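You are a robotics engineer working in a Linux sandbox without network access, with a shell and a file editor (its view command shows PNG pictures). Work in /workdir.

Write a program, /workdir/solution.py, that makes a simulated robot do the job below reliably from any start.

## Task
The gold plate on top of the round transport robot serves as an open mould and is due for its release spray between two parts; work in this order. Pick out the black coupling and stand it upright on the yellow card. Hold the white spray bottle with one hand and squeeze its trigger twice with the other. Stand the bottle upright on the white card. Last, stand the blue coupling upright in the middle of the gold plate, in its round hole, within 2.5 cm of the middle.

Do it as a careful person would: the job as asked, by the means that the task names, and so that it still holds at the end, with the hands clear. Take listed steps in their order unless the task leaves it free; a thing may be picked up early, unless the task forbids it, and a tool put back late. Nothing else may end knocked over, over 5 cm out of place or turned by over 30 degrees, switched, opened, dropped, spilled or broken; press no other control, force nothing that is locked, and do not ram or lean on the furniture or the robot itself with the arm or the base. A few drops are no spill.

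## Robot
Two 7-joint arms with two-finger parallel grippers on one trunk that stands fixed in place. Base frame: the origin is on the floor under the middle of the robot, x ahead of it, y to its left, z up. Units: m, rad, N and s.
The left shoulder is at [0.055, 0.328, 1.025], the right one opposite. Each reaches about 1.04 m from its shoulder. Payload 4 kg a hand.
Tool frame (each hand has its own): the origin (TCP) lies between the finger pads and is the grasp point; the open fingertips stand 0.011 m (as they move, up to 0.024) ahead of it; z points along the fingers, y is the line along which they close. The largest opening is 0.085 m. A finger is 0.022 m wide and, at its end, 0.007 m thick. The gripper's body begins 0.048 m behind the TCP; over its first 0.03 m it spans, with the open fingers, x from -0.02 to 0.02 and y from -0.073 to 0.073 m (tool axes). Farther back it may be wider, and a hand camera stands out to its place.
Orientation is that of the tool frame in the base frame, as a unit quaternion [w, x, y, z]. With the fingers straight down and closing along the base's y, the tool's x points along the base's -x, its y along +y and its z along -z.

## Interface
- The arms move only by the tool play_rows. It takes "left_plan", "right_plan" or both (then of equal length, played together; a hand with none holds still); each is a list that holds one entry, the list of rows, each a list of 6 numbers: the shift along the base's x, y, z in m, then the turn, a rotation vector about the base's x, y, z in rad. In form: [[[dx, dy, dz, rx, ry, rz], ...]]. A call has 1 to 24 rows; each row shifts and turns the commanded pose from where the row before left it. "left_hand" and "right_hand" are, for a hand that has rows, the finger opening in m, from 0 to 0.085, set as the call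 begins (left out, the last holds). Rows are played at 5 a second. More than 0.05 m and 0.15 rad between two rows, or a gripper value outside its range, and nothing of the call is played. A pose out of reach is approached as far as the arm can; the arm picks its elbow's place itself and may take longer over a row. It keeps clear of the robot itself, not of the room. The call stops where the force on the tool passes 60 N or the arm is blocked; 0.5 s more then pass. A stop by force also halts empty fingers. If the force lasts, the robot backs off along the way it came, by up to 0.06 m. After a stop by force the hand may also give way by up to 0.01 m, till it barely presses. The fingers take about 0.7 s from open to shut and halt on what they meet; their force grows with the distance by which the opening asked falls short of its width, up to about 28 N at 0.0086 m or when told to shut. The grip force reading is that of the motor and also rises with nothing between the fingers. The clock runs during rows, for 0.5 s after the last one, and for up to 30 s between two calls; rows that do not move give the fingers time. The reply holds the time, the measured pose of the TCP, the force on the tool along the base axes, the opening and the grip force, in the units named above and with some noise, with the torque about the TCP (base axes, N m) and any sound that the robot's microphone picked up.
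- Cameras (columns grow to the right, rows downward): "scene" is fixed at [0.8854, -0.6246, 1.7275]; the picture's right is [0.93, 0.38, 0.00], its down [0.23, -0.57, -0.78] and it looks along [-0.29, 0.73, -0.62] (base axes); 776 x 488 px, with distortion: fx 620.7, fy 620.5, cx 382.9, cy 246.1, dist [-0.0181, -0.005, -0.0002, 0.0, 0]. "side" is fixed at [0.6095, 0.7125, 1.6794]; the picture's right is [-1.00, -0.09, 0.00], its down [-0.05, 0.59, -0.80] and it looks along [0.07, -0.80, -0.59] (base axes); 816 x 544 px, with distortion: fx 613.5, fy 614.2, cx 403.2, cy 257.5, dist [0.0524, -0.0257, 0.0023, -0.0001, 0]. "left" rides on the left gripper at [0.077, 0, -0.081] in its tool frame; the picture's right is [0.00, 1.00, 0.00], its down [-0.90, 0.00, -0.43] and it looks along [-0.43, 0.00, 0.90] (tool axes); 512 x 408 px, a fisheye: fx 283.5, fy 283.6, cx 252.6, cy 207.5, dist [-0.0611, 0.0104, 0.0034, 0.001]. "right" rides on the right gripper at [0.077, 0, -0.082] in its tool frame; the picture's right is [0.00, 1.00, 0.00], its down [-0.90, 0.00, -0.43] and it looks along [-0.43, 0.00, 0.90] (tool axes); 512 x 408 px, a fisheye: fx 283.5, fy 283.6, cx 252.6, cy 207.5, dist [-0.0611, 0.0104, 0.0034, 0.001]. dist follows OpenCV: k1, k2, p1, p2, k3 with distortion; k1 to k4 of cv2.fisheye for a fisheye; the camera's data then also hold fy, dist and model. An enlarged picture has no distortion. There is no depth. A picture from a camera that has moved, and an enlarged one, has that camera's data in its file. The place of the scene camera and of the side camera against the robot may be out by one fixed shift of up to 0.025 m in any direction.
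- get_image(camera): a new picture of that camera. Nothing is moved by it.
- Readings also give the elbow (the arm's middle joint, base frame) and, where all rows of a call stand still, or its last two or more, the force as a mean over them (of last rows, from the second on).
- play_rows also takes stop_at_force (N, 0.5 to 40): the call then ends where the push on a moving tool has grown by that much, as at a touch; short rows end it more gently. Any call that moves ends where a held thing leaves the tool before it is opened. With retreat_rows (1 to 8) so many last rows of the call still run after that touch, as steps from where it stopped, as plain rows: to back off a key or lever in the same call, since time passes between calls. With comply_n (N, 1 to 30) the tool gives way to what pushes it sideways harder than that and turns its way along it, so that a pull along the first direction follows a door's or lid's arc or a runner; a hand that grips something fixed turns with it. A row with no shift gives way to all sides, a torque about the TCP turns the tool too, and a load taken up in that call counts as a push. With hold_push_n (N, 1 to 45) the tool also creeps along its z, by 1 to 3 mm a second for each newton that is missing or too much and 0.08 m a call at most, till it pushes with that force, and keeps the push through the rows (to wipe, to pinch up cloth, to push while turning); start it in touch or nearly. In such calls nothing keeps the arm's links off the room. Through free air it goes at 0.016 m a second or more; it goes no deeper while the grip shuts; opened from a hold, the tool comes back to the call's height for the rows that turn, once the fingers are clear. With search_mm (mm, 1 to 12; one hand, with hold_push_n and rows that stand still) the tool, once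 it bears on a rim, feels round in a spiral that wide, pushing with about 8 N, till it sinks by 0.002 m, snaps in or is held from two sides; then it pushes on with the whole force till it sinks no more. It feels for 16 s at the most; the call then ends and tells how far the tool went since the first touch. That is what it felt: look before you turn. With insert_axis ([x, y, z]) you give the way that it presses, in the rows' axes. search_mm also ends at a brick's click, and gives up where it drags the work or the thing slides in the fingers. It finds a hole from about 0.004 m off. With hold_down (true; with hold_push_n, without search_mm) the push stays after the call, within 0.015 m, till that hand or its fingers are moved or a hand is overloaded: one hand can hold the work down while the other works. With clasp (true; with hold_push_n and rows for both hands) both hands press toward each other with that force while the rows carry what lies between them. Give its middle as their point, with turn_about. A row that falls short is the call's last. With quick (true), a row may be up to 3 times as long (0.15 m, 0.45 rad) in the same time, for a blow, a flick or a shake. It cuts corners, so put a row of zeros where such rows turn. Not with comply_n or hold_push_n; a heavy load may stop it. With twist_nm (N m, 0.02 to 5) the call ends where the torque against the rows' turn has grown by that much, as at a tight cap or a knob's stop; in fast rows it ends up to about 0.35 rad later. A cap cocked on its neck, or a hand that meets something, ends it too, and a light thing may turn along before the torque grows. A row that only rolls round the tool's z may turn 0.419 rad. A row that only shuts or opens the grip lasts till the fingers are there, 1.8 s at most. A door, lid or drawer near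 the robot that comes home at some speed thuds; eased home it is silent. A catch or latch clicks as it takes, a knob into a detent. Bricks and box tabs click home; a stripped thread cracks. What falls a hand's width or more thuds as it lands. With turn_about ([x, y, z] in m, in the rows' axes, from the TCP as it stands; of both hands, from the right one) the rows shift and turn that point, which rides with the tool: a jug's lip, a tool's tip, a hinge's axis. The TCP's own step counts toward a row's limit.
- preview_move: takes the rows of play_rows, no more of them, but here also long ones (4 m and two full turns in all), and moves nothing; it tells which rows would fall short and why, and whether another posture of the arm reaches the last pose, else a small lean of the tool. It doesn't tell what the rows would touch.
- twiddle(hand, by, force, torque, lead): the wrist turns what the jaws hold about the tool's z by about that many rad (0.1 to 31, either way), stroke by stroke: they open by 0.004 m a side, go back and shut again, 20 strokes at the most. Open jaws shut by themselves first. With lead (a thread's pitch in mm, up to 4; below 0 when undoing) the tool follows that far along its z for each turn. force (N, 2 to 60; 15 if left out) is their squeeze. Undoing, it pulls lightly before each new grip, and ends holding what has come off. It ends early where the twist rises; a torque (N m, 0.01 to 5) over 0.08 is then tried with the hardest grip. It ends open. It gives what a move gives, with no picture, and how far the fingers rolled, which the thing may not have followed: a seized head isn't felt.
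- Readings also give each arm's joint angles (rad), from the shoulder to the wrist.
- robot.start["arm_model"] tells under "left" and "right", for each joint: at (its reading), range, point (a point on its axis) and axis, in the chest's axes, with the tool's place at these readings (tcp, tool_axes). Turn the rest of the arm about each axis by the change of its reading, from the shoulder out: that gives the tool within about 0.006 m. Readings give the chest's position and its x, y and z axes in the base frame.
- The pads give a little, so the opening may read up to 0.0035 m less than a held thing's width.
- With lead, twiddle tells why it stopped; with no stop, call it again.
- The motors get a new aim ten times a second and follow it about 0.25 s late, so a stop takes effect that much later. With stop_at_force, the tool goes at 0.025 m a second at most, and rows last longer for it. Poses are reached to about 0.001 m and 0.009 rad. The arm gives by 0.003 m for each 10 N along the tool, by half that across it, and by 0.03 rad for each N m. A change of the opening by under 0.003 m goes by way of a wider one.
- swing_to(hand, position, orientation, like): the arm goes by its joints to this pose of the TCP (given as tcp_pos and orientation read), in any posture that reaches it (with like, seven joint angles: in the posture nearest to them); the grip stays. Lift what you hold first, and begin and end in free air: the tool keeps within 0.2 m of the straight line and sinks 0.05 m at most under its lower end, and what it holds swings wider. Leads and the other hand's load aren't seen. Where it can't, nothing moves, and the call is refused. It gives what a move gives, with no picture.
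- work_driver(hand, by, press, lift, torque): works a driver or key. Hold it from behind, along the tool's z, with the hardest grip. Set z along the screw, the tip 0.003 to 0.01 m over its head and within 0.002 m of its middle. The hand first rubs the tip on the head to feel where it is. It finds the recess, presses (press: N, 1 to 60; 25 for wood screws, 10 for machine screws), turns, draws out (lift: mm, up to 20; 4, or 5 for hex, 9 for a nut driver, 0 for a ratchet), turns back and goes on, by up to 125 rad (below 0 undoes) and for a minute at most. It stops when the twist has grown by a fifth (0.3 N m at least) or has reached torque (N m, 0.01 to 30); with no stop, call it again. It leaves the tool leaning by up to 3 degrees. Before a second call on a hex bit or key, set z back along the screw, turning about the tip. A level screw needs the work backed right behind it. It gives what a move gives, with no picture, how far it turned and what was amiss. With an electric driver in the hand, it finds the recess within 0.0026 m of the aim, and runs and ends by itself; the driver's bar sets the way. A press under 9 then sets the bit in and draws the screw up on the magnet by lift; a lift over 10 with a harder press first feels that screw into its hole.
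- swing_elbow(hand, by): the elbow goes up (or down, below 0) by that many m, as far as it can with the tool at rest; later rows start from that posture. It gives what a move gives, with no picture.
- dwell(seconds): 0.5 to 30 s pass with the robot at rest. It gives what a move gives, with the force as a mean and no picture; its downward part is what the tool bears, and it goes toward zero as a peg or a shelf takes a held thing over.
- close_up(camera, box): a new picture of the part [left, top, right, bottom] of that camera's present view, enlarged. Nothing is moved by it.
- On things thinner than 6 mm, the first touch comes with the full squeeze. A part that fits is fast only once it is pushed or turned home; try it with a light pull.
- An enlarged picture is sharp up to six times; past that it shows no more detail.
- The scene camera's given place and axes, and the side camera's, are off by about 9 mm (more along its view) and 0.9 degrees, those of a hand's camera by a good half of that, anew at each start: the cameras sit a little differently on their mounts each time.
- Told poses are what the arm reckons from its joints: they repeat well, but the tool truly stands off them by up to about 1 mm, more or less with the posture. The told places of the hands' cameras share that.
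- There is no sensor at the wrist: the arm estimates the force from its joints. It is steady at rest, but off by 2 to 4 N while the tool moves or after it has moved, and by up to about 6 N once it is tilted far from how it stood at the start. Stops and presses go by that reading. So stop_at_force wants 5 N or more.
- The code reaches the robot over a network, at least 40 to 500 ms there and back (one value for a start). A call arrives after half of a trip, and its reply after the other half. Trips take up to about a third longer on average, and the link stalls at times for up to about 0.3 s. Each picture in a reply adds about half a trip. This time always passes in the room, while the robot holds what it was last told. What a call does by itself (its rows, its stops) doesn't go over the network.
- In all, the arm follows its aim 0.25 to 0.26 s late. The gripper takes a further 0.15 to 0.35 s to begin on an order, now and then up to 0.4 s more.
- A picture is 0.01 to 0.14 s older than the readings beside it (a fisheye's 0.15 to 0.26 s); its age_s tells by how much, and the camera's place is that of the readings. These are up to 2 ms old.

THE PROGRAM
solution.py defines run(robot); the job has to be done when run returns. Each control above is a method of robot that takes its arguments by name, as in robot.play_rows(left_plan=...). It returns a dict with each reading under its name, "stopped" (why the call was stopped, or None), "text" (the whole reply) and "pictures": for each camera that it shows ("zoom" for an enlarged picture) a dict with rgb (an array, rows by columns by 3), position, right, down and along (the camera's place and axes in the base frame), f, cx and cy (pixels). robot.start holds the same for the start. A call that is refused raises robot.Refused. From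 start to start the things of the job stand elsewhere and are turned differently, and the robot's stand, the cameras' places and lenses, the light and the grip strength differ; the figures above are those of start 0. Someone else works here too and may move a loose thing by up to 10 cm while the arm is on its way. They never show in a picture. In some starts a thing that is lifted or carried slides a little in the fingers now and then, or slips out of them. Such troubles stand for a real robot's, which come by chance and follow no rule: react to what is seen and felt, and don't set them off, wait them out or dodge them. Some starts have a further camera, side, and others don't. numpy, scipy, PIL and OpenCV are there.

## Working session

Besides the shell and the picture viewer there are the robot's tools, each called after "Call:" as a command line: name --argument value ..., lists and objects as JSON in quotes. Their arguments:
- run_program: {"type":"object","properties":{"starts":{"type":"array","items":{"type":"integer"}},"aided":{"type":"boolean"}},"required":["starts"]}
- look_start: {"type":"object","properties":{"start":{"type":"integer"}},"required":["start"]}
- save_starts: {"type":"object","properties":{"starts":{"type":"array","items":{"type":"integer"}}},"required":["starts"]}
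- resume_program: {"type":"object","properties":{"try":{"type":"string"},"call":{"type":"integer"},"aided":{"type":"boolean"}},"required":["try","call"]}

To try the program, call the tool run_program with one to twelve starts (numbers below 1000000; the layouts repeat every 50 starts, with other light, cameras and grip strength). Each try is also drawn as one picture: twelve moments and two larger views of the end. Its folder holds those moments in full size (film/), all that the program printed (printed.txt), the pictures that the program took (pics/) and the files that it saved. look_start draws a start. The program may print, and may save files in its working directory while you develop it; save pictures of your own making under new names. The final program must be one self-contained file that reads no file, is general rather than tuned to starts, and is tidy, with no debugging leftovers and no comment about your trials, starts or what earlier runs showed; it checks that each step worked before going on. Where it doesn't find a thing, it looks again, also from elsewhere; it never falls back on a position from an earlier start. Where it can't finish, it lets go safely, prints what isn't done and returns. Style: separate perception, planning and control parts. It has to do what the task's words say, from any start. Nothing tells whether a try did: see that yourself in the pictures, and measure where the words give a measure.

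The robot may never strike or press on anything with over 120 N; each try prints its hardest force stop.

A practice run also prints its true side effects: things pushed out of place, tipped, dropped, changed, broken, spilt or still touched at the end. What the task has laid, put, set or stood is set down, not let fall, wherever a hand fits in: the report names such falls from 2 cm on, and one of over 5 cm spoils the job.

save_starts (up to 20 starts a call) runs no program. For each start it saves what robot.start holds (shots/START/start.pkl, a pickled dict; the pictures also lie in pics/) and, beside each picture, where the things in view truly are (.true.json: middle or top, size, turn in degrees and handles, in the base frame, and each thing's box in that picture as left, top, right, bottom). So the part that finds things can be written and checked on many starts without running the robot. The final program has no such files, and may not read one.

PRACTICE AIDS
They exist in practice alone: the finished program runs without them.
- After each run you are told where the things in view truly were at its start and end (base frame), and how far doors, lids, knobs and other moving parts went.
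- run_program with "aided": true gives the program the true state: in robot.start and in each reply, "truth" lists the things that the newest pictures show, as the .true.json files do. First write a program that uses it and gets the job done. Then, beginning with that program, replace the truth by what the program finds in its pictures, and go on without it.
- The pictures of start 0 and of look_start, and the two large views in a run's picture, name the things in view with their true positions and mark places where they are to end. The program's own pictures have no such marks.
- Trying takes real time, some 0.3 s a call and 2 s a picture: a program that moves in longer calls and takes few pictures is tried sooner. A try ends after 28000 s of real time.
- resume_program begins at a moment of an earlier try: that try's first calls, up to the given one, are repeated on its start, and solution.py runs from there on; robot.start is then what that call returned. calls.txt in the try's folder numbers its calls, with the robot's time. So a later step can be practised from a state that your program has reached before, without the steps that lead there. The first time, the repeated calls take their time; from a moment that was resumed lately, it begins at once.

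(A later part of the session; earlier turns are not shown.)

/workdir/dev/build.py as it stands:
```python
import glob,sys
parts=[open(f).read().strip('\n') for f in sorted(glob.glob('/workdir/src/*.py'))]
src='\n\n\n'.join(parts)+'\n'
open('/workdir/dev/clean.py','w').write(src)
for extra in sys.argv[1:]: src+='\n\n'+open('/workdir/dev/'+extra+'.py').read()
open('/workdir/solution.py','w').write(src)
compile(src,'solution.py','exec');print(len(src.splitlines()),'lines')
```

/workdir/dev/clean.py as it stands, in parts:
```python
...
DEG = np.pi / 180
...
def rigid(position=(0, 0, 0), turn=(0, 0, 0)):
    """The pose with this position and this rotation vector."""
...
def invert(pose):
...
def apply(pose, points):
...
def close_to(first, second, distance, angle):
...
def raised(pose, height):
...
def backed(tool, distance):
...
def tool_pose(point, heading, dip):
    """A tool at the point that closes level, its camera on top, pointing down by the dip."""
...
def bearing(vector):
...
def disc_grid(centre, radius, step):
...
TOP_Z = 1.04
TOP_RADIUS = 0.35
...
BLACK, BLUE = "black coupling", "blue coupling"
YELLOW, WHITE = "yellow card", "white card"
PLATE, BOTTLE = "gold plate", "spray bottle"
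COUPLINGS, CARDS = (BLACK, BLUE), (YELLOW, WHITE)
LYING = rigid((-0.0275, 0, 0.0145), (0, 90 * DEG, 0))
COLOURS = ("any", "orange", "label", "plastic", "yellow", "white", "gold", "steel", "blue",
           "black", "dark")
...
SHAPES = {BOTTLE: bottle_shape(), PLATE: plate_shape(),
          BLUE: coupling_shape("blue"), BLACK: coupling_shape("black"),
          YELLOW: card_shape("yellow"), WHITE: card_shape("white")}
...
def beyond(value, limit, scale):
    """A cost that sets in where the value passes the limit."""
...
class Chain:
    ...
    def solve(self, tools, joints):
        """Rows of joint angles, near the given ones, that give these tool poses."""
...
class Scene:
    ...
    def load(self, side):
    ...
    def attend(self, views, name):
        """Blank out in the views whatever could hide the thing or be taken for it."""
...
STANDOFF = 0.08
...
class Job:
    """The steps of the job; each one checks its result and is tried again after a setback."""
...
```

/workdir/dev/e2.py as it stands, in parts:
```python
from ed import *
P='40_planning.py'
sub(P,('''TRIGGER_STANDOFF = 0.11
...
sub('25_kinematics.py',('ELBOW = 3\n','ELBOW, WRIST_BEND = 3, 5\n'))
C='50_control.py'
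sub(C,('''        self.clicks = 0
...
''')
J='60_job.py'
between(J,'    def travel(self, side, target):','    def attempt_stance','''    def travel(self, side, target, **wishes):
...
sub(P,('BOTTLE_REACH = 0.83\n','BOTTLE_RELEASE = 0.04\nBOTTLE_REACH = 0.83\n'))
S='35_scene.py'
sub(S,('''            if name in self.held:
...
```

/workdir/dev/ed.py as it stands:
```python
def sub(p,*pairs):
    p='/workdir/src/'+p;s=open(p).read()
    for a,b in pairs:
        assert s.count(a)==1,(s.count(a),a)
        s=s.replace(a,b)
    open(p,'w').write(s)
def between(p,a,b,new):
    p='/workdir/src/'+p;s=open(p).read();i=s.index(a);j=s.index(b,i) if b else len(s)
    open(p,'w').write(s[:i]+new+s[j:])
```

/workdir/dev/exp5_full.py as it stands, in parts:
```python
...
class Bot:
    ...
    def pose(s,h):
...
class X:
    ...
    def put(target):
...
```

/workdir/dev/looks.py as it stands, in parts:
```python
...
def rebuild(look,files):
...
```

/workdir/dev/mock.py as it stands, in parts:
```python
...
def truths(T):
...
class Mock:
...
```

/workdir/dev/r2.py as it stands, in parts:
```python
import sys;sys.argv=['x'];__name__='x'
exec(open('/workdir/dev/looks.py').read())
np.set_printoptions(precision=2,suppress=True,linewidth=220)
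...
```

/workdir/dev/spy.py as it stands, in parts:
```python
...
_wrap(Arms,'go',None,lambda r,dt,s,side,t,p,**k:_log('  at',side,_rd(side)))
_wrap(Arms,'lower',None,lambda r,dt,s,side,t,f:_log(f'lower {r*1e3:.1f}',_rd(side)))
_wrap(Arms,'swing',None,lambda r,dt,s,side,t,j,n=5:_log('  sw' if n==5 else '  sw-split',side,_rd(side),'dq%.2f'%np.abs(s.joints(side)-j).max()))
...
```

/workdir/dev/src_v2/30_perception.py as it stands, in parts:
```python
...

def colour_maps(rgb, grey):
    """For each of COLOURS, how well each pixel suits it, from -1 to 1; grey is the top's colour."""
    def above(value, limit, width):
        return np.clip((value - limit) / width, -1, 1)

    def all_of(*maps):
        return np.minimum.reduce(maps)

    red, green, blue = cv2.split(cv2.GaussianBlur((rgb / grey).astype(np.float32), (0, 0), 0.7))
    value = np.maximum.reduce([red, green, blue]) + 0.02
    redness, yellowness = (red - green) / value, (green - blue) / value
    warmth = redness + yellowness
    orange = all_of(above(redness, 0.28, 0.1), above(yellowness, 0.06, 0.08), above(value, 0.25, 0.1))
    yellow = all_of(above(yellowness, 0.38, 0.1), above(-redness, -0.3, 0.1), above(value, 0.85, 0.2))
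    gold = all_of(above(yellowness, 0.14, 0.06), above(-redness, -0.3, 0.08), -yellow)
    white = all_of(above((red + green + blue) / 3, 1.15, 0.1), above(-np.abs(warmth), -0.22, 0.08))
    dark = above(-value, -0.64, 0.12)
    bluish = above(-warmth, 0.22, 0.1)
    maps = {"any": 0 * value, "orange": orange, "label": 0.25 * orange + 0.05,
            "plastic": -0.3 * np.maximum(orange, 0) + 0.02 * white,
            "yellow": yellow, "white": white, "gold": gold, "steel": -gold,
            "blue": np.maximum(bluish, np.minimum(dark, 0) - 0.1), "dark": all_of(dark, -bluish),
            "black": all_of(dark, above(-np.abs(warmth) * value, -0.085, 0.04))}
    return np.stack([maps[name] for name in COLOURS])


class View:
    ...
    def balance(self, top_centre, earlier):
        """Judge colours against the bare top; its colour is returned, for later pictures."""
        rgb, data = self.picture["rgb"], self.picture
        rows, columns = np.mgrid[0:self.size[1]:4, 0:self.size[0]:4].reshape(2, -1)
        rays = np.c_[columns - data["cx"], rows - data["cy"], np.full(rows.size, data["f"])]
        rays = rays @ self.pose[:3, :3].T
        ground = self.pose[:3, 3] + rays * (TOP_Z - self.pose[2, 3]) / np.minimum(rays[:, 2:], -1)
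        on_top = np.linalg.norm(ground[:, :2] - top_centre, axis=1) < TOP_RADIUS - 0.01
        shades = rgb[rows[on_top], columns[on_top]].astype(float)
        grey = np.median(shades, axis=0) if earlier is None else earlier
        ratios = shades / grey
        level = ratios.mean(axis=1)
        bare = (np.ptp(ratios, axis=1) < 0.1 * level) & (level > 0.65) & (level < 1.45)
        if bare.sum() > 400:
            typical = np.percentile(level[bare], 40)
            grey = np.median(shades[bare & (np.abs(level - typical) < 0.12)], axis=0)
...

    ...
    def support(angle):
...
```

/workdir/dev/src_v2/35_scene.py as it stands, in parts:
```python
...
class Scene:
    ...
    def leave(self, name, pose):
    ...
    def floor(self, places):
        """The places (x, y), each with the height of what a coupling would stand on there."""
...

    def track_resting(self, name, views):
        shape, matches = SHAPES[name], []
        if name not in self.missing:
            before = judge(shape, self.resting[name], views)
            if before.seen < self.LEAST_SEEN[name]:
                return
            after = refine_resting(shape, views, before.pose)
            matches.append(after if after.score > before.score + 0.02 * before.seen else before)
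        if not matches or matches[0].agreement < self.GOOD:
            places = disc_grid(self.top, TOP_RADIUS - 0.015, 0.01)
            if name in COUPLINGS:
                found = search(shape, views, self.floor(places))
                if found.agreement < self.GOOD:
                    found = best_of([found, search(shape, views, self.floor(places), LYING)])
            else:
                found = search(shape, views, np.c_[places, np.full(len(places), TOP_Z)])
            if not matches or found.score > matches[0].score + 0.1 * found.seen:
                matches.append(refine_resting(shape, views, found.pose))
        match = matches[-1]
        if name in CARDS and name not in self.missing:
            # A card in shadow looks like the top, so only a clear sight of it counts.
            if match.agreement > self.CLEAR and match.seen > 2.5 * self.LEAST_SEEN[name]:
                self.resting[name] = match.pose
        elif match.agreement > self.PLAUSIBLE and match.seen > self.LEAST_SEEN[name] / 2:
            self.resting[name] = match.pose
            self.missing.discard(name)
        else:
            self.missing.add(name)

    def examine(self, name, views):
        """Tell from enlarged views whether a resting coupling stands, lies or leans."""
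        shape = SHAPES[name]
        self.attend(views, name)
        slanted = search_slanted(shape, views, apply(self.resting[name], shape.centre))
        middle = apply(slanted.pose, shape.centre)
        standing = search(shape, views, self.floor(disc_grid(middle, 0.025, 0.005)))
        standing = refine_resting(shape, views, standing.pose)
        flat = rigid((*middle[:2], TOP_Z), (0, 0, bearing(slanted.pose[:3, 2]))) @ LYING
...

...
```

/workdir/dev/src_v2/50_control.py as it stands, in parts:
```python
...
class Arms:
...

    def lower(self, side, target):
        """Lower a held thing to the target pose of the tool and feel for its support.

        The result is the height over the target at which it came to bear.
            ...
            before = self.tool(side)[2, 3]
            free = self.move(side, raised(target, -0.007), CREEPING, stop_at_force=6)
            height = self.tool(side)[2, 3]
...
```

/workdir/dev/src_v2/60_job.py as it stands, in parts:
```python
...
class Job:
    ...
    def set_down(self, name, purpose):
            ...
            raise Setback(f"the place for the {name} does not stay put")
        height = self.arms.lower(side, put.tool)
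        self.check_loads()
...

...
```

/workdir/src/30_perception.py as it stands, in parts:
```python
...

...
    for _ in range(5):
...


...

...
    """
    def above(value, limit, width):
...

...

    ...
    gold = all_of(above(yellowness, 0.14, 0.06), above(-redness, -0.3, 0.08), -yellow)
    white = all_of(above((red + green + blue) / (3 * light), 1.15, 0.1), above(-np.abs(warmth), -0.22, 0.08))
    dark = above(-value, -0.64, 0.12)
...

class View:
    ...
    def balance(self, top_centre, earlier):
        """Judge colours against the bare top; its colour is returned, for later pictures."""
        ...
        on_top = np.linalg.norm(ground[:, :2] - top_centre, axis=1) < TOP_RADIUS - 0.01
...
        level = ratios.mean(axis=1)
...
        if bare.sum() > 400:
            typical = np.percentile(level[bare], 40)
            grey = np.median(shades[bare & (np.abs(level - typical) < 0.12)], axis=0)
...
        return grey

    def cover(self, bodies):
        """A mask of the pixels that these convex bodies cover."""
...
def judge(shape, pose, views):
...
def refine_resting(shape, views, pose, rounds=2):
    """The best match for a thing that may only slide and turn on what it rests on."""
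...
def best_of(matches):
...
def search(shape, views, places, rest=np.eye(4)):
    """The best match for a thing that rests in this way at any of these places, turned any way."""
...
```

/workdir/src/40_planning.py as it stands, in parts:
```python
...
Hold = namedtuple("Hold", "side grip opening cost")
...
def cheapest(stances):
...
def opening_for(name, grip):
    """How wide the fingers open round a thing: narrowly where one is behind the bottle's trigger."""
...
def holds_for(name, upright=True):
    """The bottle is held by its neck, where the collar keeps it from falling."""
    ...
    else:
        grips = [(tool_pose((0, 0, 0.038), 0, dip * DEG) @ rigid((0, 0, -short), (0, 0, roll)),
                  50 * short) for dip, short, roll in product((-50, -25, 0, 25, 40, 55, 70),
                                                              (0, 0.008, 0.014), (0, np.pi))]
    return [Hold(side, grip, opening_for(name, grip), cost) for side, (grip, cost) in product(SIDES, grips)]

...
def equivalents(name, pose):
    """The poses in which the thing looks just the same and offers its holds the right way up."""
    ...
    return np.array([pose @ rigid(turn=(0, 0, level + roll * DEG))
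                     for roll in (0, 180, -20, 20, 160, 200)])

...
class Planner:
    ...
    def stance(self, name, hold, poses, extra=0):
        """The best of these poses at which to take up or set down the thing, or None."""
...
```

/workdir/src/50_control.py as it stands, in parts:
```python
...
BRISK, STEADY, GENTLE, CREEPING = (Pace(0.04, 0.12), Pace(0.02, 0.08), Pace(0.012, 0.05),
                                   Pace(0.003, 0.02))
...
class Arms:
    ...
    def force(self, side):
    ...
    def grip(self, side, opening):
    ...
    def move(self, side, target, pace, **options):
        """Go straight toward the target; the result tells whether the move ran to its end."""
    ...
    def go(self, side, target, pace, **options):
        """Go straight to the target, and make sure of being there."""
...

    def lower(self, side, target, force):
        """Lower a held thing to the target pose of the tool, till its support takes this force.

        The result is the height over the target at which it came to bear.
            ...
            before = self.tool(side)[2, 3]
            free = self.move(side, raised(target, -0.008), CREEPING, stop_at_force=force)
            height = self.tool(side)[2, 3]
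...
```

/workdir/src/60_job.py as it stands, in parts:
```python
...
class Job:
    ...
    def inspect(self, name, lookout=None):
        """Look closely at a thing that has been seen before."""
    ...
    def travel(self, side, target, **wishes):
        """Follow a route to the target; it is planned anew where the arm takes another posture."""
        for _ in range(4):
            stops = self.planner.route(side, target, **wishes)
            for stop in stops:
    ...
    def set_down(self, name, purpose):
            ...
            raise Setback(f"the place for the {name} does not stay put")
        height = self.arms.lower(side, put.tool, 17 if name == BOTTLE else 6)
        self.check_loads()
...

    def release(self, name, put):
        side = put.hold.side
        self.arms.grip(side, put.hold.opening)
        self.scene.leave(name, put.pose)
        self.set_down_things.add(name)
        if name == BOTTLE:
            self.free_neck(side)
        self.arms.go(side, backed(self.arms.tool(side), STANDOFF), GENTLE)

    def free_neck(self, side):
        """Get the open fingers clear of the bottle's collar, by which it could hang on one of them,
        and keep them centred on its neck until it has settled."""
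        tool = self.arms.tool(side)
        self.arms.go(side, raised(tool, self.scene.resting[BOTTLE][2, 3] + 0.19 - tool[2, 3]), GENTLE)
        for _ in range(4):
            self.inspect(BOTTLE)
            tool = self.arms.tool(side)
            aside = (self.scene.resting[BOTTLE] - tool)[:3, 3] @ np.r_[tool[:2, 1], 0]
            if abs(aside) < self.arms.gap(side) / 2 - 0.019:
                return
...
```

View /workdir/dev/a.png

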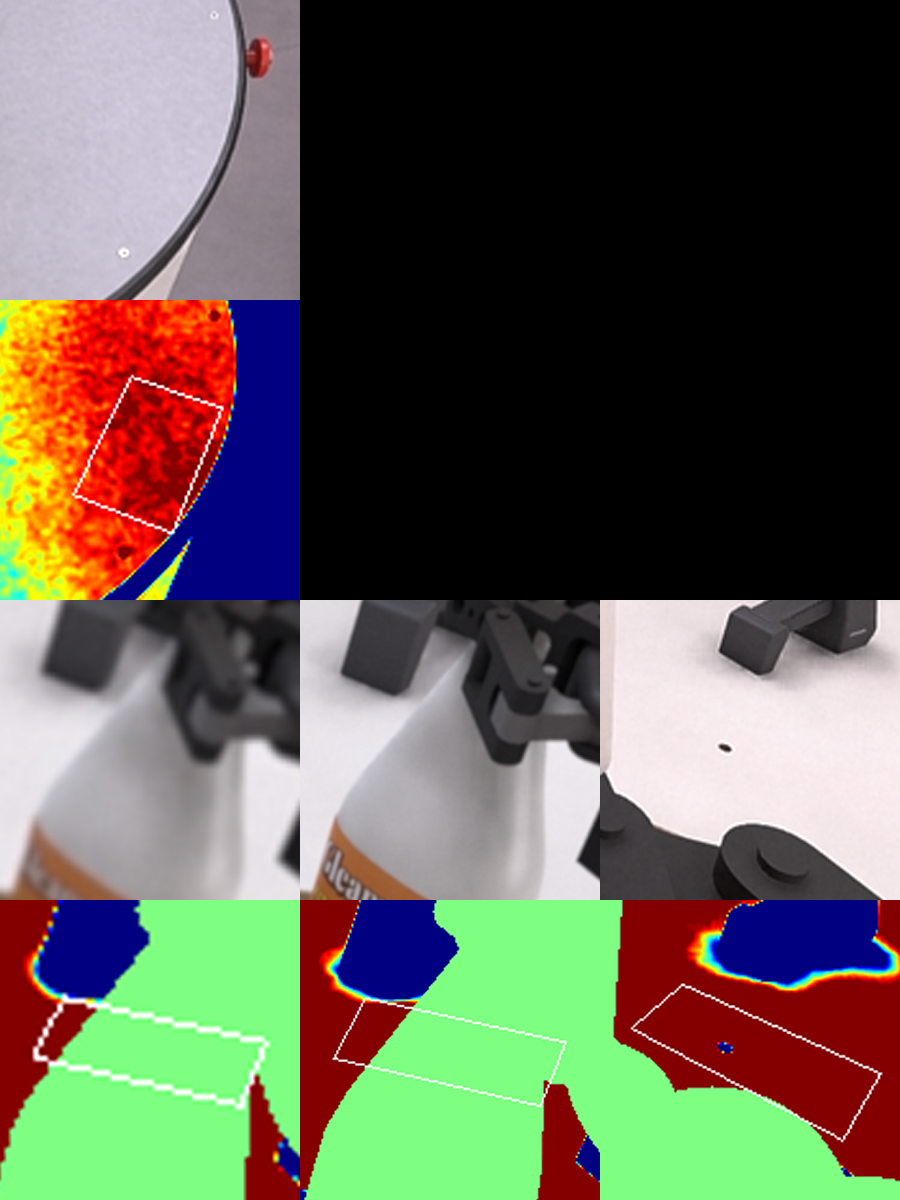

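```bash
cd /workdir && cat > dev/w1.py <<'EOF'
__name__='x';exec(open('/workdir/dev/looks.py').read())
import sys
rows=[]
for d in sorted(glob.glob('/workdir/runs/02[0356]_start*')):
    try: L,F=load(d.split('/')[-1]+'/'*0) if 0 else (pickle.load(open(d+'/looks.pkl','rb')),sorted(glob.glob(d+'/pics/*_zoom.png'),key=lambda f:int(f.split('/')[-1].split('_')[0])))
    except Exception as e: continue
    U=[l for l in L if l['kind']=='update']
    if len(U)<3 or WHITE not in U[1]['resting']: continue
    true=U[1]['resting'][WHITE];out=[]
    for l in [U[0]]+U[1::3][:7]:
        l=dict(l)
        if l['top'] is None: l['top']=U[1]['top'];l['resting']=U[1]['resting'];l['missing']=set()
        s,views=rebuild(l,F)
        for v in views: s.greys[v.side]=v.balance(s.top,s.greys.get(v.side))
        s.attend(views,WHITE);m=judge(SHAPES[WHITE],true,views)
        P=disc_grid(s.top,TOP_RADIUS-.015,.015);P=P[np.linalg.norm(P-true[:2,3],axis=1)>.14]
        f=search(SHAPES[WHITE],views,np.c_[P,np.full(len(P),TOP_Z)])
        out.append(f"{m.agreement:.1f}/{m.seen*1e4:.0f}:{f.agreement:.1f}/{f.seen*1e4:.0f}" if f.agreement>.1 and f.seen>8e-4 else f"{m.agreement:.1f}")
    print(d.split('/')[-1],' '.join(out),flush=True)
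EOF
python3 dev/build.py >/dev/null; cp dev/clean.py /tmp/clean_old.py; sed "s#exec(open('/workdir/dev/looks.py').read())#exec(open('/workdir/dev/looks.py').read().replace('/workdir/dev/clean.py','/tmp/clean_old.py'))#" dev/w1.py > /tmp/w0.py; (python3 /tmp/w0.py > dev/m1.txt 2>&1 &) 
cat > dev/e3.py <<'EOF'
from ed import *
sub('30_perception.py',('def colour_maps(rgb, grey):\n    """For each of COLOURS, how well each pixel suits it, from -1 to 1; grey is the top\'s colour."""',
'''def shading(places, levels, bare):
    """The top's smooth brightness at these places, fitted to the levels of the bare ones."""
    x, y = (places - places[bare].mean(axis=0)).T / TOP_RADIUS
    terms, fit = np.c_[np.ones_like(x), x, y, x * x, x * y, y * y], np.zeros(6)
    for _ in range(5):
        near = bare & (np.abs(levels - 1 - terms @ fit) < 0.1)
        stiffness = 1 + 0.003 * near.sum() * np.array([0, 1, 1, 1, 1, 1])
        fit = np.linalg.solve(terms[near].T @ terms[near] + np.diag(stiffness),
                              terms[near].T @ (levels[near] - 1))
    return np.clip(1 + terms @ fit, 0.85, 1.35)


def colour_maps(rgb, grey, light):
    """For each of COLOURS, how well each pixel suits it, from -1 to 1.

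    Grey is the top's colour, and light its brightness at each pixel as a share of that.
    """'''),
('above((red + green + blue) / 3, 1.15, 0.1)','above((red + green + blue) / (3 * light), 1.15, 0.1)'))
between('30_perception.py','        shades = rgb[rows[on_top]','    def cover(','''        shades = rgb[rows, columns].astype(float)
        grey = np.median(shades[on_top], axis=0) if earlier is None else earlier
        ratios, light = shades / grey, np.ones(len(shades))
        level = ratios.mean(axis=1)
        bare = on_top & (np.ptp(ratios, axis=1) < 0.1 * level) & (level > 0.65) & (level < 1.45)
        if bare.sum() > 400:
            typical = np.percentile(level[bare], 40)
            grey = np.median(shades[bare & (np.abs(level - typical) < 0.12)], axis=0)
            light = shading(ground[:, :2], (shades / grey).mean(axis=1), bare)
        light, backdrop = (cv2.resize(values.reshape(rgb[::4, ::4, 0].shape).astype(np.float32), self.size)
                           for values in (light, on_top))
        self.colours = colour_maps(rgb, grey, light)
        self.colours[[COLOURS.index(name) for name in ("black", "dark", "white")]] *= backdrop
        return grey

''')
EOF
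PYTHONPATH=dev python3 dev/e3.py && python3 dev/build.py && python3 dev/w1.py > dev/m2.txt 2>&1; sleep 20; cat dev/m1.txt; echo; cat dev/m2.txt
```

```text
1872 lines
020_start0 0.8 0.7 0.8 0.7 -0.3 0.4 -0.2 -0.2
020_start1 0.8 0.8/45:0.7/42 0.7 -0.3 -0.1/6:0.7/42
020_start2 0.7 0.7/43:0.7/33 -0.3 -0.8 -0.2/43:0.3/42
020_start5 0.8 0.8 0.6 0.8 0.7 0.8 0.0 0.0
023_start0 0.8 0.7 0.8 0.7 0.4 -0.5
023_start14 0.8 0.6 0.8 0.8 0.6 1.0 -0.4 -0.3
023_start22 0.7 0.9/44:0.3/19 0.8 0.8
023_start23 0.7 0.8/42:0.6/42 0.8/42:0.9/43 0.7 0.8/42:0.9/42 0.8/42:0.9/43 0.8/42:0.9/43 0.7
023_start27 0.8 0.9/44:0.3/38 0.9/44:0.7/41 0.8 0.8 0.8 0.8 0.8
023_start3 0.8/83:0.1/29 0.8/46:0.7/44 0.8 0.8/84:0.1/44
023_start5 0.8 0.8 0.6 0.8 0.6 0.6 0.7 -1.0
023_start8 0.8 0.9/43:0.6/21 0.9/43:0.5/21 0.7/39:0.1/37 0.9 1.0 0.7 0.9/43:0.3/41
025_start1 0.8 0.8/45:0.6/43 0.6 -0.2 0.4/14:0.9/22 0.8 0.8 0.8
025_start23 0.7 0.8/42:0.6/43 0.8/42:0.6/43 -0.9/0:0.2/40 -0.3/19:0.7/42 0.6/8:0.3/38 0.8/81:0.2/67 0.8
025_start27 0.8 0.8/44:0.2/39 0.8 0.0/19:0.2/32 0.0 -0.4/86:0.3/88
026_start1 0.7 0.8/45:0.6/42 0.6 -0.3 0.3 0.4/14:0.1/42 0.0/17:0.3/41 0.3/45:0.5/48
026_start23 0.7 0.8/42:0.6/43 0.0/0:0.3/40 0.0/19:0.8/42 -0.1/10:0.4/41 -0.7/8:0.2/45 0.7 0.7
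026_start5 0.8 0.8/39:0.1/17 0.6 0.2 0.6 -0.8 -0.3 -0.6/28:0.7/40

020_start0 0.7 0.7 0.7 0.6 -0.3 0.4 -0.1 -0.3
020_start1 0.8 0.8 0.8 -0.1 -0.3
020_start2 0.7 0.8 -0.2 -0.3 0.2/43:0.6/42
020_start5 0.8 0.8 0.8 0.8 0.8 0.8 0.0 0.0
023_start0 0.7 0.7 0.3 0.6 0.3 -0.3
023_start14 0.7 0.4 0.8 0.8 0.5 1.0/12:0.1/58 -0.5 -0.4
023_start22 0.7 0.8 0.7 0.7
023_start23 0.8 0.8 0.8 0.7 0.7 0.7 0.7 0.7
023_start27 0.8 0.9 0.9 0.8 0.8 0.8 0.8 0.8
023_start3 0.8 0.8 0.8 0.8
023_start5 0.8 0.8 0.8 0.8 0.8 0.8 0.8 -1.0
023_start8 0.8 0.8 0.8 0.8 0.9 1.0 0.7 0.8
025_start1 0.8 0.8 0.7 -0.1 0.4 0.8 0.8 0.8
025_start23 0.8 0.7 0.7 -1.0 -0.5 0.4 0.8/81:0.2/62 0.8
025_start27 0.8 0.8 0.9 0.1 0.1 -0.4
026_start1 0.8 0.8 0.7 -0.2 0.3 0.4 0.1/17:0.5/8 0.2/45:0.6/49
026_start23 0.8 0.7 0.0 -0.3 -0.5 -0.5 0.8 0.8
026_start5 0.8 0.8 0.8 0.7 0.8 -0.3 -0.1 -0.6
```

```bash
cd /workdir && cat > dev/e3.py <<'EOF'
from ed import *
sub('50_control.py',('def lower(self, side, target, force):','def lower(self, side, target):'),
('''        """Lower a held thing to the target pose of the tool, till its support takes this force.
''','''        """Lower a held thing to the target pose of the tool and feel for its support.
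'''),
('stop_at_force=force)','stop_at_force=6)'))
sub('60_job.py',('height = self.arms.lower(side, put.tool, 17 if name == BOTTLE else 6)','height = self.arms.lower(side, put.tool)'))
between('60_job.py','    def release(self, name, put):','        for _ in range(4):\n            self.inspect(BOTTLE)','''    def release(self, name, put):
        """Let go and back off.

        The bottle could hang by its collar on one finger, so the hand first sinks away from that.
        """
        side = put.hold.side
        if name == BOTTLE:
            self.arms.sink(side, put.pose[2, 3] + 0.1925)
        self.arms.grip(side, put.hold.opening)
        self.scene.leave(name, put.pose)
        self.set_down_things.add(name)
        if name == BOTTLE:
            self.arms.sink(side, put.pose[2, 3] + 0.19)
            self.free_neck(side)
        self.arms.go(side, backed(self.arms.tool(side), STANDOFF), GENTLE)

    def free_neck(self, side):
        """Keep the open fingers centred on the bottle's neck until it has settled between them."""
''')
sub('50_control.py',('    def lower(self, side, target):','''    def sink(self, side, height):
        """Go down to this height, unless the tool is lower already."""
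        tool = self.tool(side)
        if tool[2, 3] > height + 0.0005:
            self.move(side, raised(tool, height - tool[2, 3]), CREEPING)

    def lower(self, side, target):'''))
between('35_scene.py','    def track_resting(self, name, views):','    def examine(','''    def track_resting(self, name, views):
        shape, matches = SHAPES[name], []
        places = disc_grid(self.top, TOP_RADIUS - 0.015, 0.01)
        known_card = name in CARDS and name not in self.missing
        if name not in self.missing:
            before = judge(shape, self.resting[name], views)
            if before.seen < self.LEAST_SEEN[name] or known_card and self.is_taken(name):
                return
            after = refine_resting(shape, views, before.pose)
            matches.append(after if after.score > before.score + 0.02 * before.seen else before)
        if known_card:
            places = places[np.linalg.norm(places - self.resting[name][:2, 3], axis=1) < 0.13]
        if not matches or matches[0].agreement < self.GOOD:
            if name in COUPLINGS:
                found = search(shape, views, self.floor(places))
                if found.agreement < self.GOOD:
                    found = best_of([found, search(shape, views, self.floor(places), LYING)])
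            else:
                found = search(shape, views, np.c_[places, np.full(len(places), TOP_Z)])
            if not matches or found.score > matches[0].score + 0.1 * found.seen:
                matches.append(refine_resting(shape, views, found.pose))
        match = matches[-1]
        if known_card:
            # A card in shadow looks like the top, so only a clear sight of it counts.
            if match.agreement > self.CLEAR and match.seen > 2.5 * self.LEAST_SEEN[name]:
                self.resting[name] = match.pose
        elif match.agreement > self.PLAUSIBLE and match.seen > self.LEAST_SEEN[name] / 2:
            self.resting[name] = match.pose
            self.missing.discard(name)
        else:
            self.missing.add(name)

    def is_taken(self, card):
        """Whether the bottle stands on the card, where it hides and shades most of it."""
        return BOTTLE in self.resting and close_to(self.resting[BOTTLE], self.resting[card], 0.06, np.inf)

''')
EOF
PYTHONPATH=dev python3 dev/e3.py && sed -i "s/_wrap(Arms,'lower',None,lambda r,dt,s,side,t,f:/_wrap(Arms,'sink',None,lambda r,dt,s,side,h:_log('  sink',_rd(side)))\n_wrap(Arms,'lower',None,lambda r,dt,s,side,t:/" dev/spy.py && python3 dev/build.py spy few; for k in 3 22; do python3 dev/bl.py 023_start$k 25 75 black | cut -c1-130 | head -32; done
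```

```text
1976 lines
[ 28.2] sw left [0.737 0.128 1.161] gap0.0433 f0.0 F[-0.2, -2.3, -0.7] dq0.01
[ 29.3] look#1 0.7s 
       [0.789 0.128 1.048] a0.77 seen27 e+1,-1,+1 lean0/0
[ 29.3] examine black coupling [0.789 0.128 1.048] axis[0. 0. 1.] 0.5s
[ 29.3] pick black coupling left [0.789 0.128 1.099] h0 dip50 x0.6 grip[ 0. 0. 51.] c4.1 | park - 0.3s
[ 32.5] at left [0.738 0.128 1.16 ] gap0.0433 f0.0 F[-1.5, -2.7, 0.4]
[ 32.5] sw left [0.738 0.128 1.16 ] gap0.0433 f0.0 F[-1.5, -2.7, 0.4] dq0.01
[ 36.3] at left [0.79 0.128 1.099] gap0.0437 f0.0 F[-0.3, -2.2, -0.8]
[ 38.2] grip left 0.0 [0.79 0.128 1.099] gap0.0288 f38.8 F[-0.3, -2.5, -0.8]
[ 39.7] at left [0.789 0.128 1.144] gap0.0 f21.1 F[0.1, -3.5, -2.2]
[ 39.7] !! SETBACK in check_loads the black coupling slipped out of the fingers
[ 45.0] sw left [0.35 0.34 1.43] gap0.0 f22.8 F[0.7, -2.2, -3.1] dq0.02
[ 46.1] look#3 0.7s 
       [0.8   0.109 1.062] a0.54 seen15 e+9,+3,-8 lean90/61
[ 48.4] look#4 1.0s 
       [0.8   0.109 1.062] a0.57 seen30 e+9,+3,-8 lean90/61
[ 48.4] examine black coupling [0.799 0.109 1.064] axis[-0.4 0.84 0.36] 1.0s
[ 48.4] !! SETBACK in pick no hand can get at the black coupling
[ 52.8] look#6 0.3s 
       [0.799 0.109 1.064] a0.77 seen14 e-1,-1,+4 lean69/61
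[ 52.8] !! SETBACK in pick no hand can get at the black coupling
[ 54.9] look#7 0.6s 
       [0.799 0.109 1.064] a0.76 seen14 e-1,-1,+4 lean69/61
[ 54.9] !! SETBACK in pick no hand can get at the black coupling
[ 57.4] look#8 0.5s 
       [0.799 0.109 1.064] a0.77 seen14 e-1,-1,+4 lean69/61
[ 57.4] !! SETBACK in pick no hand can get at the black coupling
[ 59.8] look#9 0.4s 
       [0.799 0.109 1.064] a0.76 seen14 e-1,-1,+4 lean69/61
[ 59.8] !! SETBACK in pick no hand can get at the black coupling
[ 31.3] sw left [0.695 0.011 1.144] gap0.0432 f0.0 F[0.4, -1.7, -0.1] dq0.02
[ 32.5] look#1 0.6s 
       [0.76  0.012 1.048] a0.63 seen29 e-1,-1,+1 lean0/0
[ 32.5] examine black coupling [0.76 0.013 1.048] axis[0. 0. 1.] 0.6s
[ 32.5] pick black coupling left [0.76 0.013 1.099] h0 dip50 x0.6 grip[ 0. 0. 51.] c5.1 | park - 1.0s
[ 38.2] sw left [0.709 0.013 1.16 ] gap0.0432 f0.1 F[0.0, -1.6, 0.4] dq0.02
[ 42.0] at left [0.76 0.012 1.099] gap0.0432 f0.0 F[-0.4, -2.6, 0.3]
[ 44.0] grip left 0.0 [0.76 0.012 1.099] gap0.0287 f25.1 F[0.0, -2.4, 0.1]
[ 45.5] at left [0.76 0.012 1.144] gap0.0 f20.4 F[0.3, -0.6, -0.9]
[ 45.5] !! SETBACK in check_loads the black coupling slipped out of the fingers
[ 51.5] sw left [0.349 0.34 1.43 ] gap0.0 f20.1 F[-1.0, -2.7, 0.6] dq0.01
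[ 52.7] look#3 0.5s 
       [0.756 0.011 1.048] a0.54 seen13 e-2,-3,+6 lean0/61
[ 55.0] look#4 0.7s 
       [0.756 0.011 1.048] a0.44 seen26 e-2,-3,+6 lean0/61
[ 55.0] examine black coupling [0.782 0.004 1.06 ] axis[-0.82 0.37 0.44] 0.7s
[ 55.0] !! SETBACK in pick no hand can get at the black coupling
[ 59.4] look#6 0.5s 
       [0.782 0.004 1.06 ] a0.84 seen13 e+1,+0,+2 lean64/61
[ 59.4] !! SETBACK in pick no hand can get at the black coupling
[ 62.4] look#7 0.3s 
       [0.782 0.004 1.06 ] a0.85 seen13 e+1,+0,+2 lean64/61
[ 62.4] !! SETBACK in pick no hand can get at the black coupling
[ 65.1] look#8 0.5s 
       [0.782 0.004 1.06 ] a0.84 seen13 e+1,+0,+2 lean64/61
[ 65.1] !! SETBACK in pick no hand can get at the black coupling
[ 68.1] look#9 0.4s 
       [0.782 0.004 1.06 ] a0.85 seen13 e+1,+0,+2 lean64/61
[ 68.1] !! SETBACK in pick no hand can get at the black coupling
```

```bash
cd /workdir && grep -h "look#4 \|look#1 " runs/023_start3/log.txt runs/023_start22/log.txt; python3 - <<'EOF'
import pickle,glob,sys,cv2,numpy as np
ims=[]
for r,ns in (('023_start3',None),('023_start22',None)):
    L=pickle.load(open(f'/workdir/runs/{r}/looks.pkl','rb'));F=sorted(glob.glob(f'/workdir/runs/{r}/pics/*_zoom.png'))
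    for k,i in ((1,-2),(4,-2),(4,-1)):
        ims.append(cv2.resize(cv2.imread(F[L[k]['views'][i][1]['n']-1]),(480,480)))
cv2.imwrite('/workdir/dev/a.png',np.vstack([np.hstack(ims[:3]),np.hstack(ims[3:])]))
EOF
```

```text
[  29.3] look#1 pics[5, 6, 7] 0.7s missing[]
[  48.4] look#4 pics[10, 11, 12, 13] 1.0s missing[]
[  32.5] look#1 pics[5, 6, 7] 0.6s missing[]
[  55.0] look#4 pics[10, 11, 12, 13] 0.7s missing[]
```

View /workdir/dev/a.png

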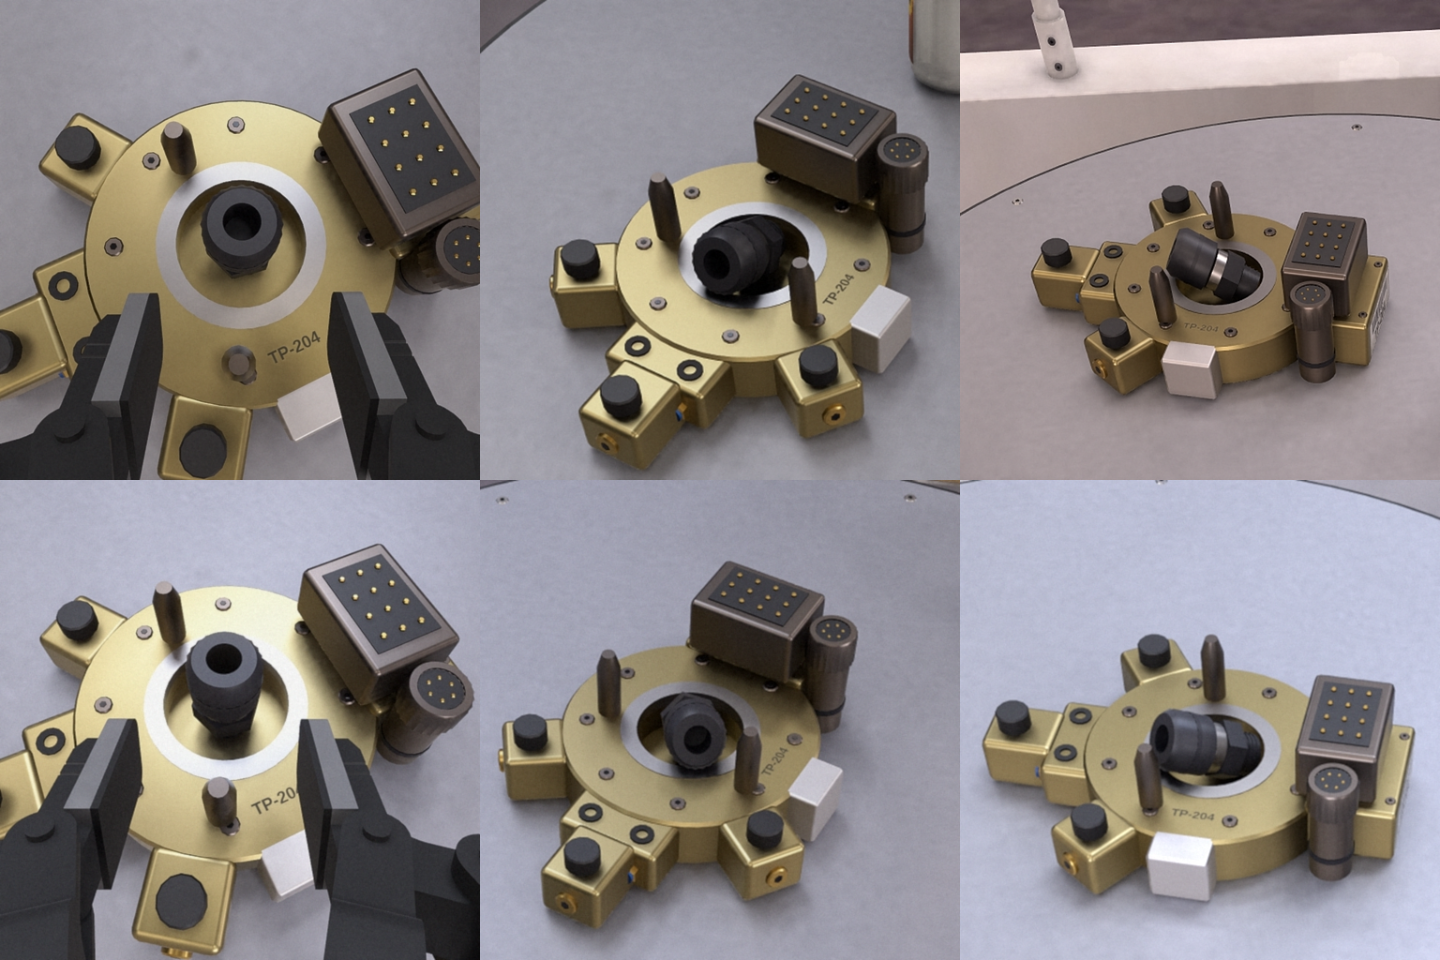

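```bash
cd /workdir && cat > dev/l1.py <<'EOF'
__name__='x';exec(open('/workdir/dev/mock.py').read())
def slant(c,az,tilt): return rigid(c,(0,0,az*DEG))@rigid(turn=(0,tilt*DEG,0))@rigid((0,0,-.0275))
def cases(P):
    c=P[:3,3]
    for az in range(0,360,20): yield 'hole61',slant(c+(.002*np.cos(az*DEG),.002*np.sin(az*DEG),.030),az,61)
    for az in range(0,360,45): yield 'hole40',slant(c+(.008*np.cos(az*DEG),.008*np.sin(az*DEG),.0355),az,40)
    for az in range(0,360,45): yield 'down',slant(c+(0,0,.033),az,125)
def scene(k):
    global J
    TR=truths(json.load(open(f'/workdir/shots/{k}/pics/000_scene.true.json'))['things'])
    R=Mock();J=Job(R);J.scene.resting=TR;J.scene.missing=set();J.scene.top=np.array((np.mean([p[0,3] for p in TR.values()])+.05,0.));return J
if sys.argv[1]=='p':
  for k in map(int,sys.argv[2:]):
    J=scene(k);out={};t=time.time()
    for kind,pose in cases(J.scene.resting[PLATE]):
        J.scene.resting[BLACK]=pose
        b=cheapest(J.planner.stance(BLACK,h,equivalents(BLACK,pose)) for h in holds_for(BLACK,False))
        out.setdefault(kind,[]).append(f'{b.cost:.0f}' if b else '-')
    print(k,f'{(time.time()-t)/34:.1f}s',*[f"{a}: {' '.join(b)}" for a,b in out.items()],flush=True)
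EOF
python3 dev/l1.py p 3 & 
cat > dev/e3.py <<'EOF'
from ed import *
sub('40_planning.py',('''        grips = [(tool_pose((0, 0, 0.038), 0, dip * DEG) @ rigid((0, 0, -short), (0, 0, roll)),
                  50 * short) for dip, short, roll in product((-50, -25, 0, 25, 40, 55, 70),
                                                              (0, 0.008, 0.014), (0, np.pi))]
''','''        grips = [(tool_pose((0, 0, height), 0, dip * DEG) @ rigid((0, 0, -short), (0, 0, roll)),
                  cost + 50 * short + beyond(short, 0.012, 0.003))
                 for (height, cost), dip, short, roll in product(
                     ((0.038, 0), (0.045, 0.5), (0.0135, 2)), (-50, -25, 0, 25, 40, 55, 70),
                     (0, 0.008, 0.014, 0.017), (0, np.pi))]
'''),
('for roll in (0, 180, -20, 20, 160, 200)])','for roll in (0, -20, 20, -40, 40, 180, 160, 200, 140, 220)])'))
EOF
sleep 3; PYTHONPATH=dev python3 dev/e3.py && python3 dev/build.py && python3 dev/l1.py p 3; wait
```

```text
1891 lines
3 0.3s hole61: - - - - - - - - - - - - - - - - - - hole40: 21 - - - 18 - - - down: - - - - - - - -
3 2.4s hole61: - - - - - - - - - - - - - - - - - - hole40: 10 11 - - 4 - - 11 down: - - - 22 20 - - -
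```

```bash
cd /workdir && cat > dev/e3.py <<'EOF'
from ed import *
between('40_planning.py','''        grips = [(tool_pose((0, 0, height), 0, dip * DEG) @ rigid((0, 0, -short)''','    return [Hold(side, grip, opening_for(name, grip), cost) for side','''        pad_spots = (((0, 0, 0), 0), ((0, 0, 0.008), 0.4), ((0, 0, 0.014), 1), ((-0.006, 0, 0.012), 2),
                     ((-0.007, 0, 0.018), 5))
        grips = [(tool_pose((0, 0, height), 0, dip * DEG) @ invert(rigid(spot, (0, 0, roll))) , cost + extra)
                 for (height, cost), (spot, extra), dip, roll in product(
                     ((0.038, 0), (0.046, 0.5), (0.0135, 2)), pad_spots,
                     (-50, -25, -10, 5, 25, 40, 55, 70, 85), (0, np.pi))]
''')
EOF
PYTHONPATH=dev python3 dev/e3.py && python3 dev/build.py && (python3 dev/l1.py p 3 & python3 dev/l1.py p 9; wait); python3 - <<'EOF'
import json
print([ (k,[ (t['centre'][:2],t['yaw']) for t in json.load(open(f'/workdir/shots/{k}/pics/000_scene.true.json'))['things'] if t['name']=='large tool plate'][0]) for k in range(0,40,3)])
EOF
```

```text
1892 lines
3 4.1s hole61: 29 12 - - - - 41 - 15 9 - - - - - - 33 38 hole40: 13 7 11 8 4 17 10 10 down: - - - 21 11 - - -
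9 6.3s hole61: - - 29 12 10 11 - - 12 - 13 10 10 35 13 11 10 11 hole40: 10 12 4 8 7 3 10 5 down: 13 12 11 11 20 11 11 25
[(0, ([0.755, 0.1], -20.0)), (3, ([0.784, 0.137], -65.0)), (6, ([0.785, 0.139], -65.0)), (9, ([0.607, -0.009], -20.0)), (12, ([0.728, 0.152], -65.0)), (15, ([0.724, 0.007], -65.0)), (18, ([0.703, 0.075], -65.0)), (21, ([0.607, 0.008], -20.0)), (24, ([0.756, 0.022], -65.0)), (27, ([0.643, 0.135], -65.0)), (30, ([0.789, 0.06], -65.0)), (33, ([0.638, 0.062], -65.0)), (36, ([0.705, 0.073], -65.0)), (39, ([0.76, 0.113], -65.0))]
```

```bash
cd /workdir && cat >> dev/l1.py <<'EOF'
if sys.argv[1]=='m':
  H=[h for h in holds_for(BLACK,False) if h.grip[2,3]>.025]
  for k in map(int,sys.argv[2:]):
    J=scene(k);out=[];t=time.time()
    for kind,pose in cases(J.scene.resting[PLATE]):
        if kind!='hole61': continue
        J.scene.resting[BLACK]=pose;head=rigid(apply(pose,(0,0,.043)));r=[]
        for mis in (15,30,45):
            P=np.concatenate([equivalents(BLACK,head@rigid(turn=(0,0,s*mis*DEG))@invert(head)@pose)[[0,5]] for s in (1,-1)])
            b=cheapest(J.planner.stance(BLACK,h,P) for h in H);r.append(f'{b.cost:.0f}' if b else '-')
        out.append(f"{bearing(pose[:3,2])/DEG:.0f}:"+'/'.join(r))
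    print(k,*out,flush=True)
EOF
(python3 dev/l1.py m 3 & python3 dev/l1.py m 0; wait)
```

```text
3 0:24/-/- 20:22/-/- 40:34/10/23 60:-/29/10 80:-/-/29 100:12/-/- 120:12/-/31 140:-/11/9 160:10/9/11 180:10/17/- -160:10/10/10 -140:-/32/10 -120:-/-/- -100:-/-/13 -80:-/11/12 -60:13/12/29 -40:15/23/- -20:29/42/-
0 0:13/23/24 20:29/-/- 40:-/-/- 60:29/-/11 80:33/10/- 100:-/16/10 120:-/-/- 140:35/14/- 160:12/-/- 180:-/33/9 -160:11/9/9 -140:9/37/- -120:9/9/11 -100:-/12/9 -80:-/-/- -60:15/-/36 -40:12/10/11 -20:13/18/26
```

```bash
cd /workdir && sed -n '/^def opening_for/,/^def trigger_grips/p' src/40_planning.py && grep -n "holds_for\|is_gripping\|equivalents" src/*.py | cut -c1-150
```

```text
def opening_for(name, grip):
    """How wide the fingers open round a thing: narrowly where one is behind the bottle's trigger."""
    if name != BOTTLE:
        return 0.043
    return 0.041 if 55 * DEG < abs(bearing(grip[:3, 2])) < 155 * DEG else 0.07


def free_stroke(grip):
    """How far the trigger can be pulled before it meets a holding finger that is up at the collar."""
    balls = placed_balls(raised(grip, 0.197 - grip[2, 3]), hand_balls(0.029))
    angles = np.arange(21) * DEG
    return next((angle for angle in angles if TRIGGER.distance(pulled(angle), balls).min() < 0), angles[-1])


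@lru_cache(maxsize=None)
def holds_for(name, upright=True):
    """The bottle is held by its neck, where the collar keeps it from falling."""
    if name == BOTTLE:
        kinds = [(0, 0.193, 0.006, 0), (20, 0.193, 0.006, 0), (SPRAY_HEADING, 0.193, 0.0135, 0),
                 (60, NECK_HEIGHT, 0.008, 1), (75, NECK_HEIGHT, 0.006, 1.5), (90, NECK_HEIGHT, 0.006, 1.5),
                 (105, NECK_HEIGHT, 0.006, 3), (165, NECK_HEIGHT, 0.006, 2), (180, NECK_HEIGHT, 0.006, 0.5)]
        grips = [(backed(tool_pose((0, 0, height), sign * heading * DEG, 0), short), cost)
                 for heading, height, short, cost in kinds for sign in (1, -1) if sign > 0 or heading % 180]
        return [Hold(side, grip, opening_for(name, grip), cost)
                for side, (grip, cost) in product(SIDES, grips)]
    if upright:
        grips = [(tool_pose((0, 0, height), 0, dip * DEG), abs(dip - 50) / 50 + 100 * (height - 0.04))
                 for dip, height in product((35, 50, 65, 80), (0.04, 0.046, 0.051))]
    else:
        pad_spots = (((0, 0, 0), 0), ((0, 0, 0.008), 0.4), ((0, 0, 0.014), 1), ((-0.006, 0, 0.012), 2),
                     ((-0.007, 0, 0.018), 5))
        grips = [(tool_pose((0, 0, height), 0, dip * DEG) @ invert(rigid(spot, (0, 0, roll))) , cost + extra)
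                 for (height, cost), (spot, extra), dip, roll in product(
                     ((0.038, 0), (0.046, 0.5), (0.0135, 2)), pad_spots,
                     (-50, -25, -10, 5, 25, 40, 55, 70, 85), (0, np.pi))]
    return [Hold(side, grip, opening_for(name, grip), cost) for side, (grip, cost) in product(SIDES, grips)]


def is_upright(pose):
    return lean(pose) < 15 * DEG


def turned(pose, step=10):
    return np.array([pose @ rigid(turn=(0, 0, yaw * DEG)) for yaw in range(0, 360, step)])


def equivalents(name, pose):
    """The poses in which the thing looks just the same and offers its holds the right way up."""
    if name == BOTTLE:
        return pose[None]
    if is_upright(pose):
        return turned(pose)
    level = np.arctan2(pose[2, 1], pose[2, 0])
    return np.array([pose @ rigid(turn=(0, 0, level + roll * DEG))
                     for roll in (0, -20, 20, -40, 40, 180, 160, 200, 140, 220)])


def trigger_grips(hold, poses):
src/40_planning.py:48:def holds_for(name, upright=True):
src/40_planning.py:79:def equivalents(name, pose):
src/40_planning.py:239:                poses = equivalents(name, pose)
src/40_planning.py:251:        stances = sorted(filter(None, map(purpose, holds_for(name))), key=lambda stance: stance.cost)
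src/40_planning.py:260:        picks = [self.stance(name, hold, equivalents(name, pose))
src/40_planning.py:261:                 for hold in holds_for(name, is_upright(pose))]
src/40_planning.py:278:                righting = [hold for hold in holds_for(name, False) if hold.grip[2, 2] < -0.6]
src/50_control.py:39:    def is_gripping(self, side):
src/60_job.py:59:            if not self.arms.is_gripping(side):
src/60_job.py:92:            if all(self.arms.is_gripping(side) for side, _ in self.scene.held.values()):
src/60_job.py:128:            if not self.arms.is_gripping(side):
src/60_job.py:204:            return self.planner.stance(name, hold, equivalents(name, pose))
src/60_job.py:341:            if not self.arms.is_gripping(side):
```

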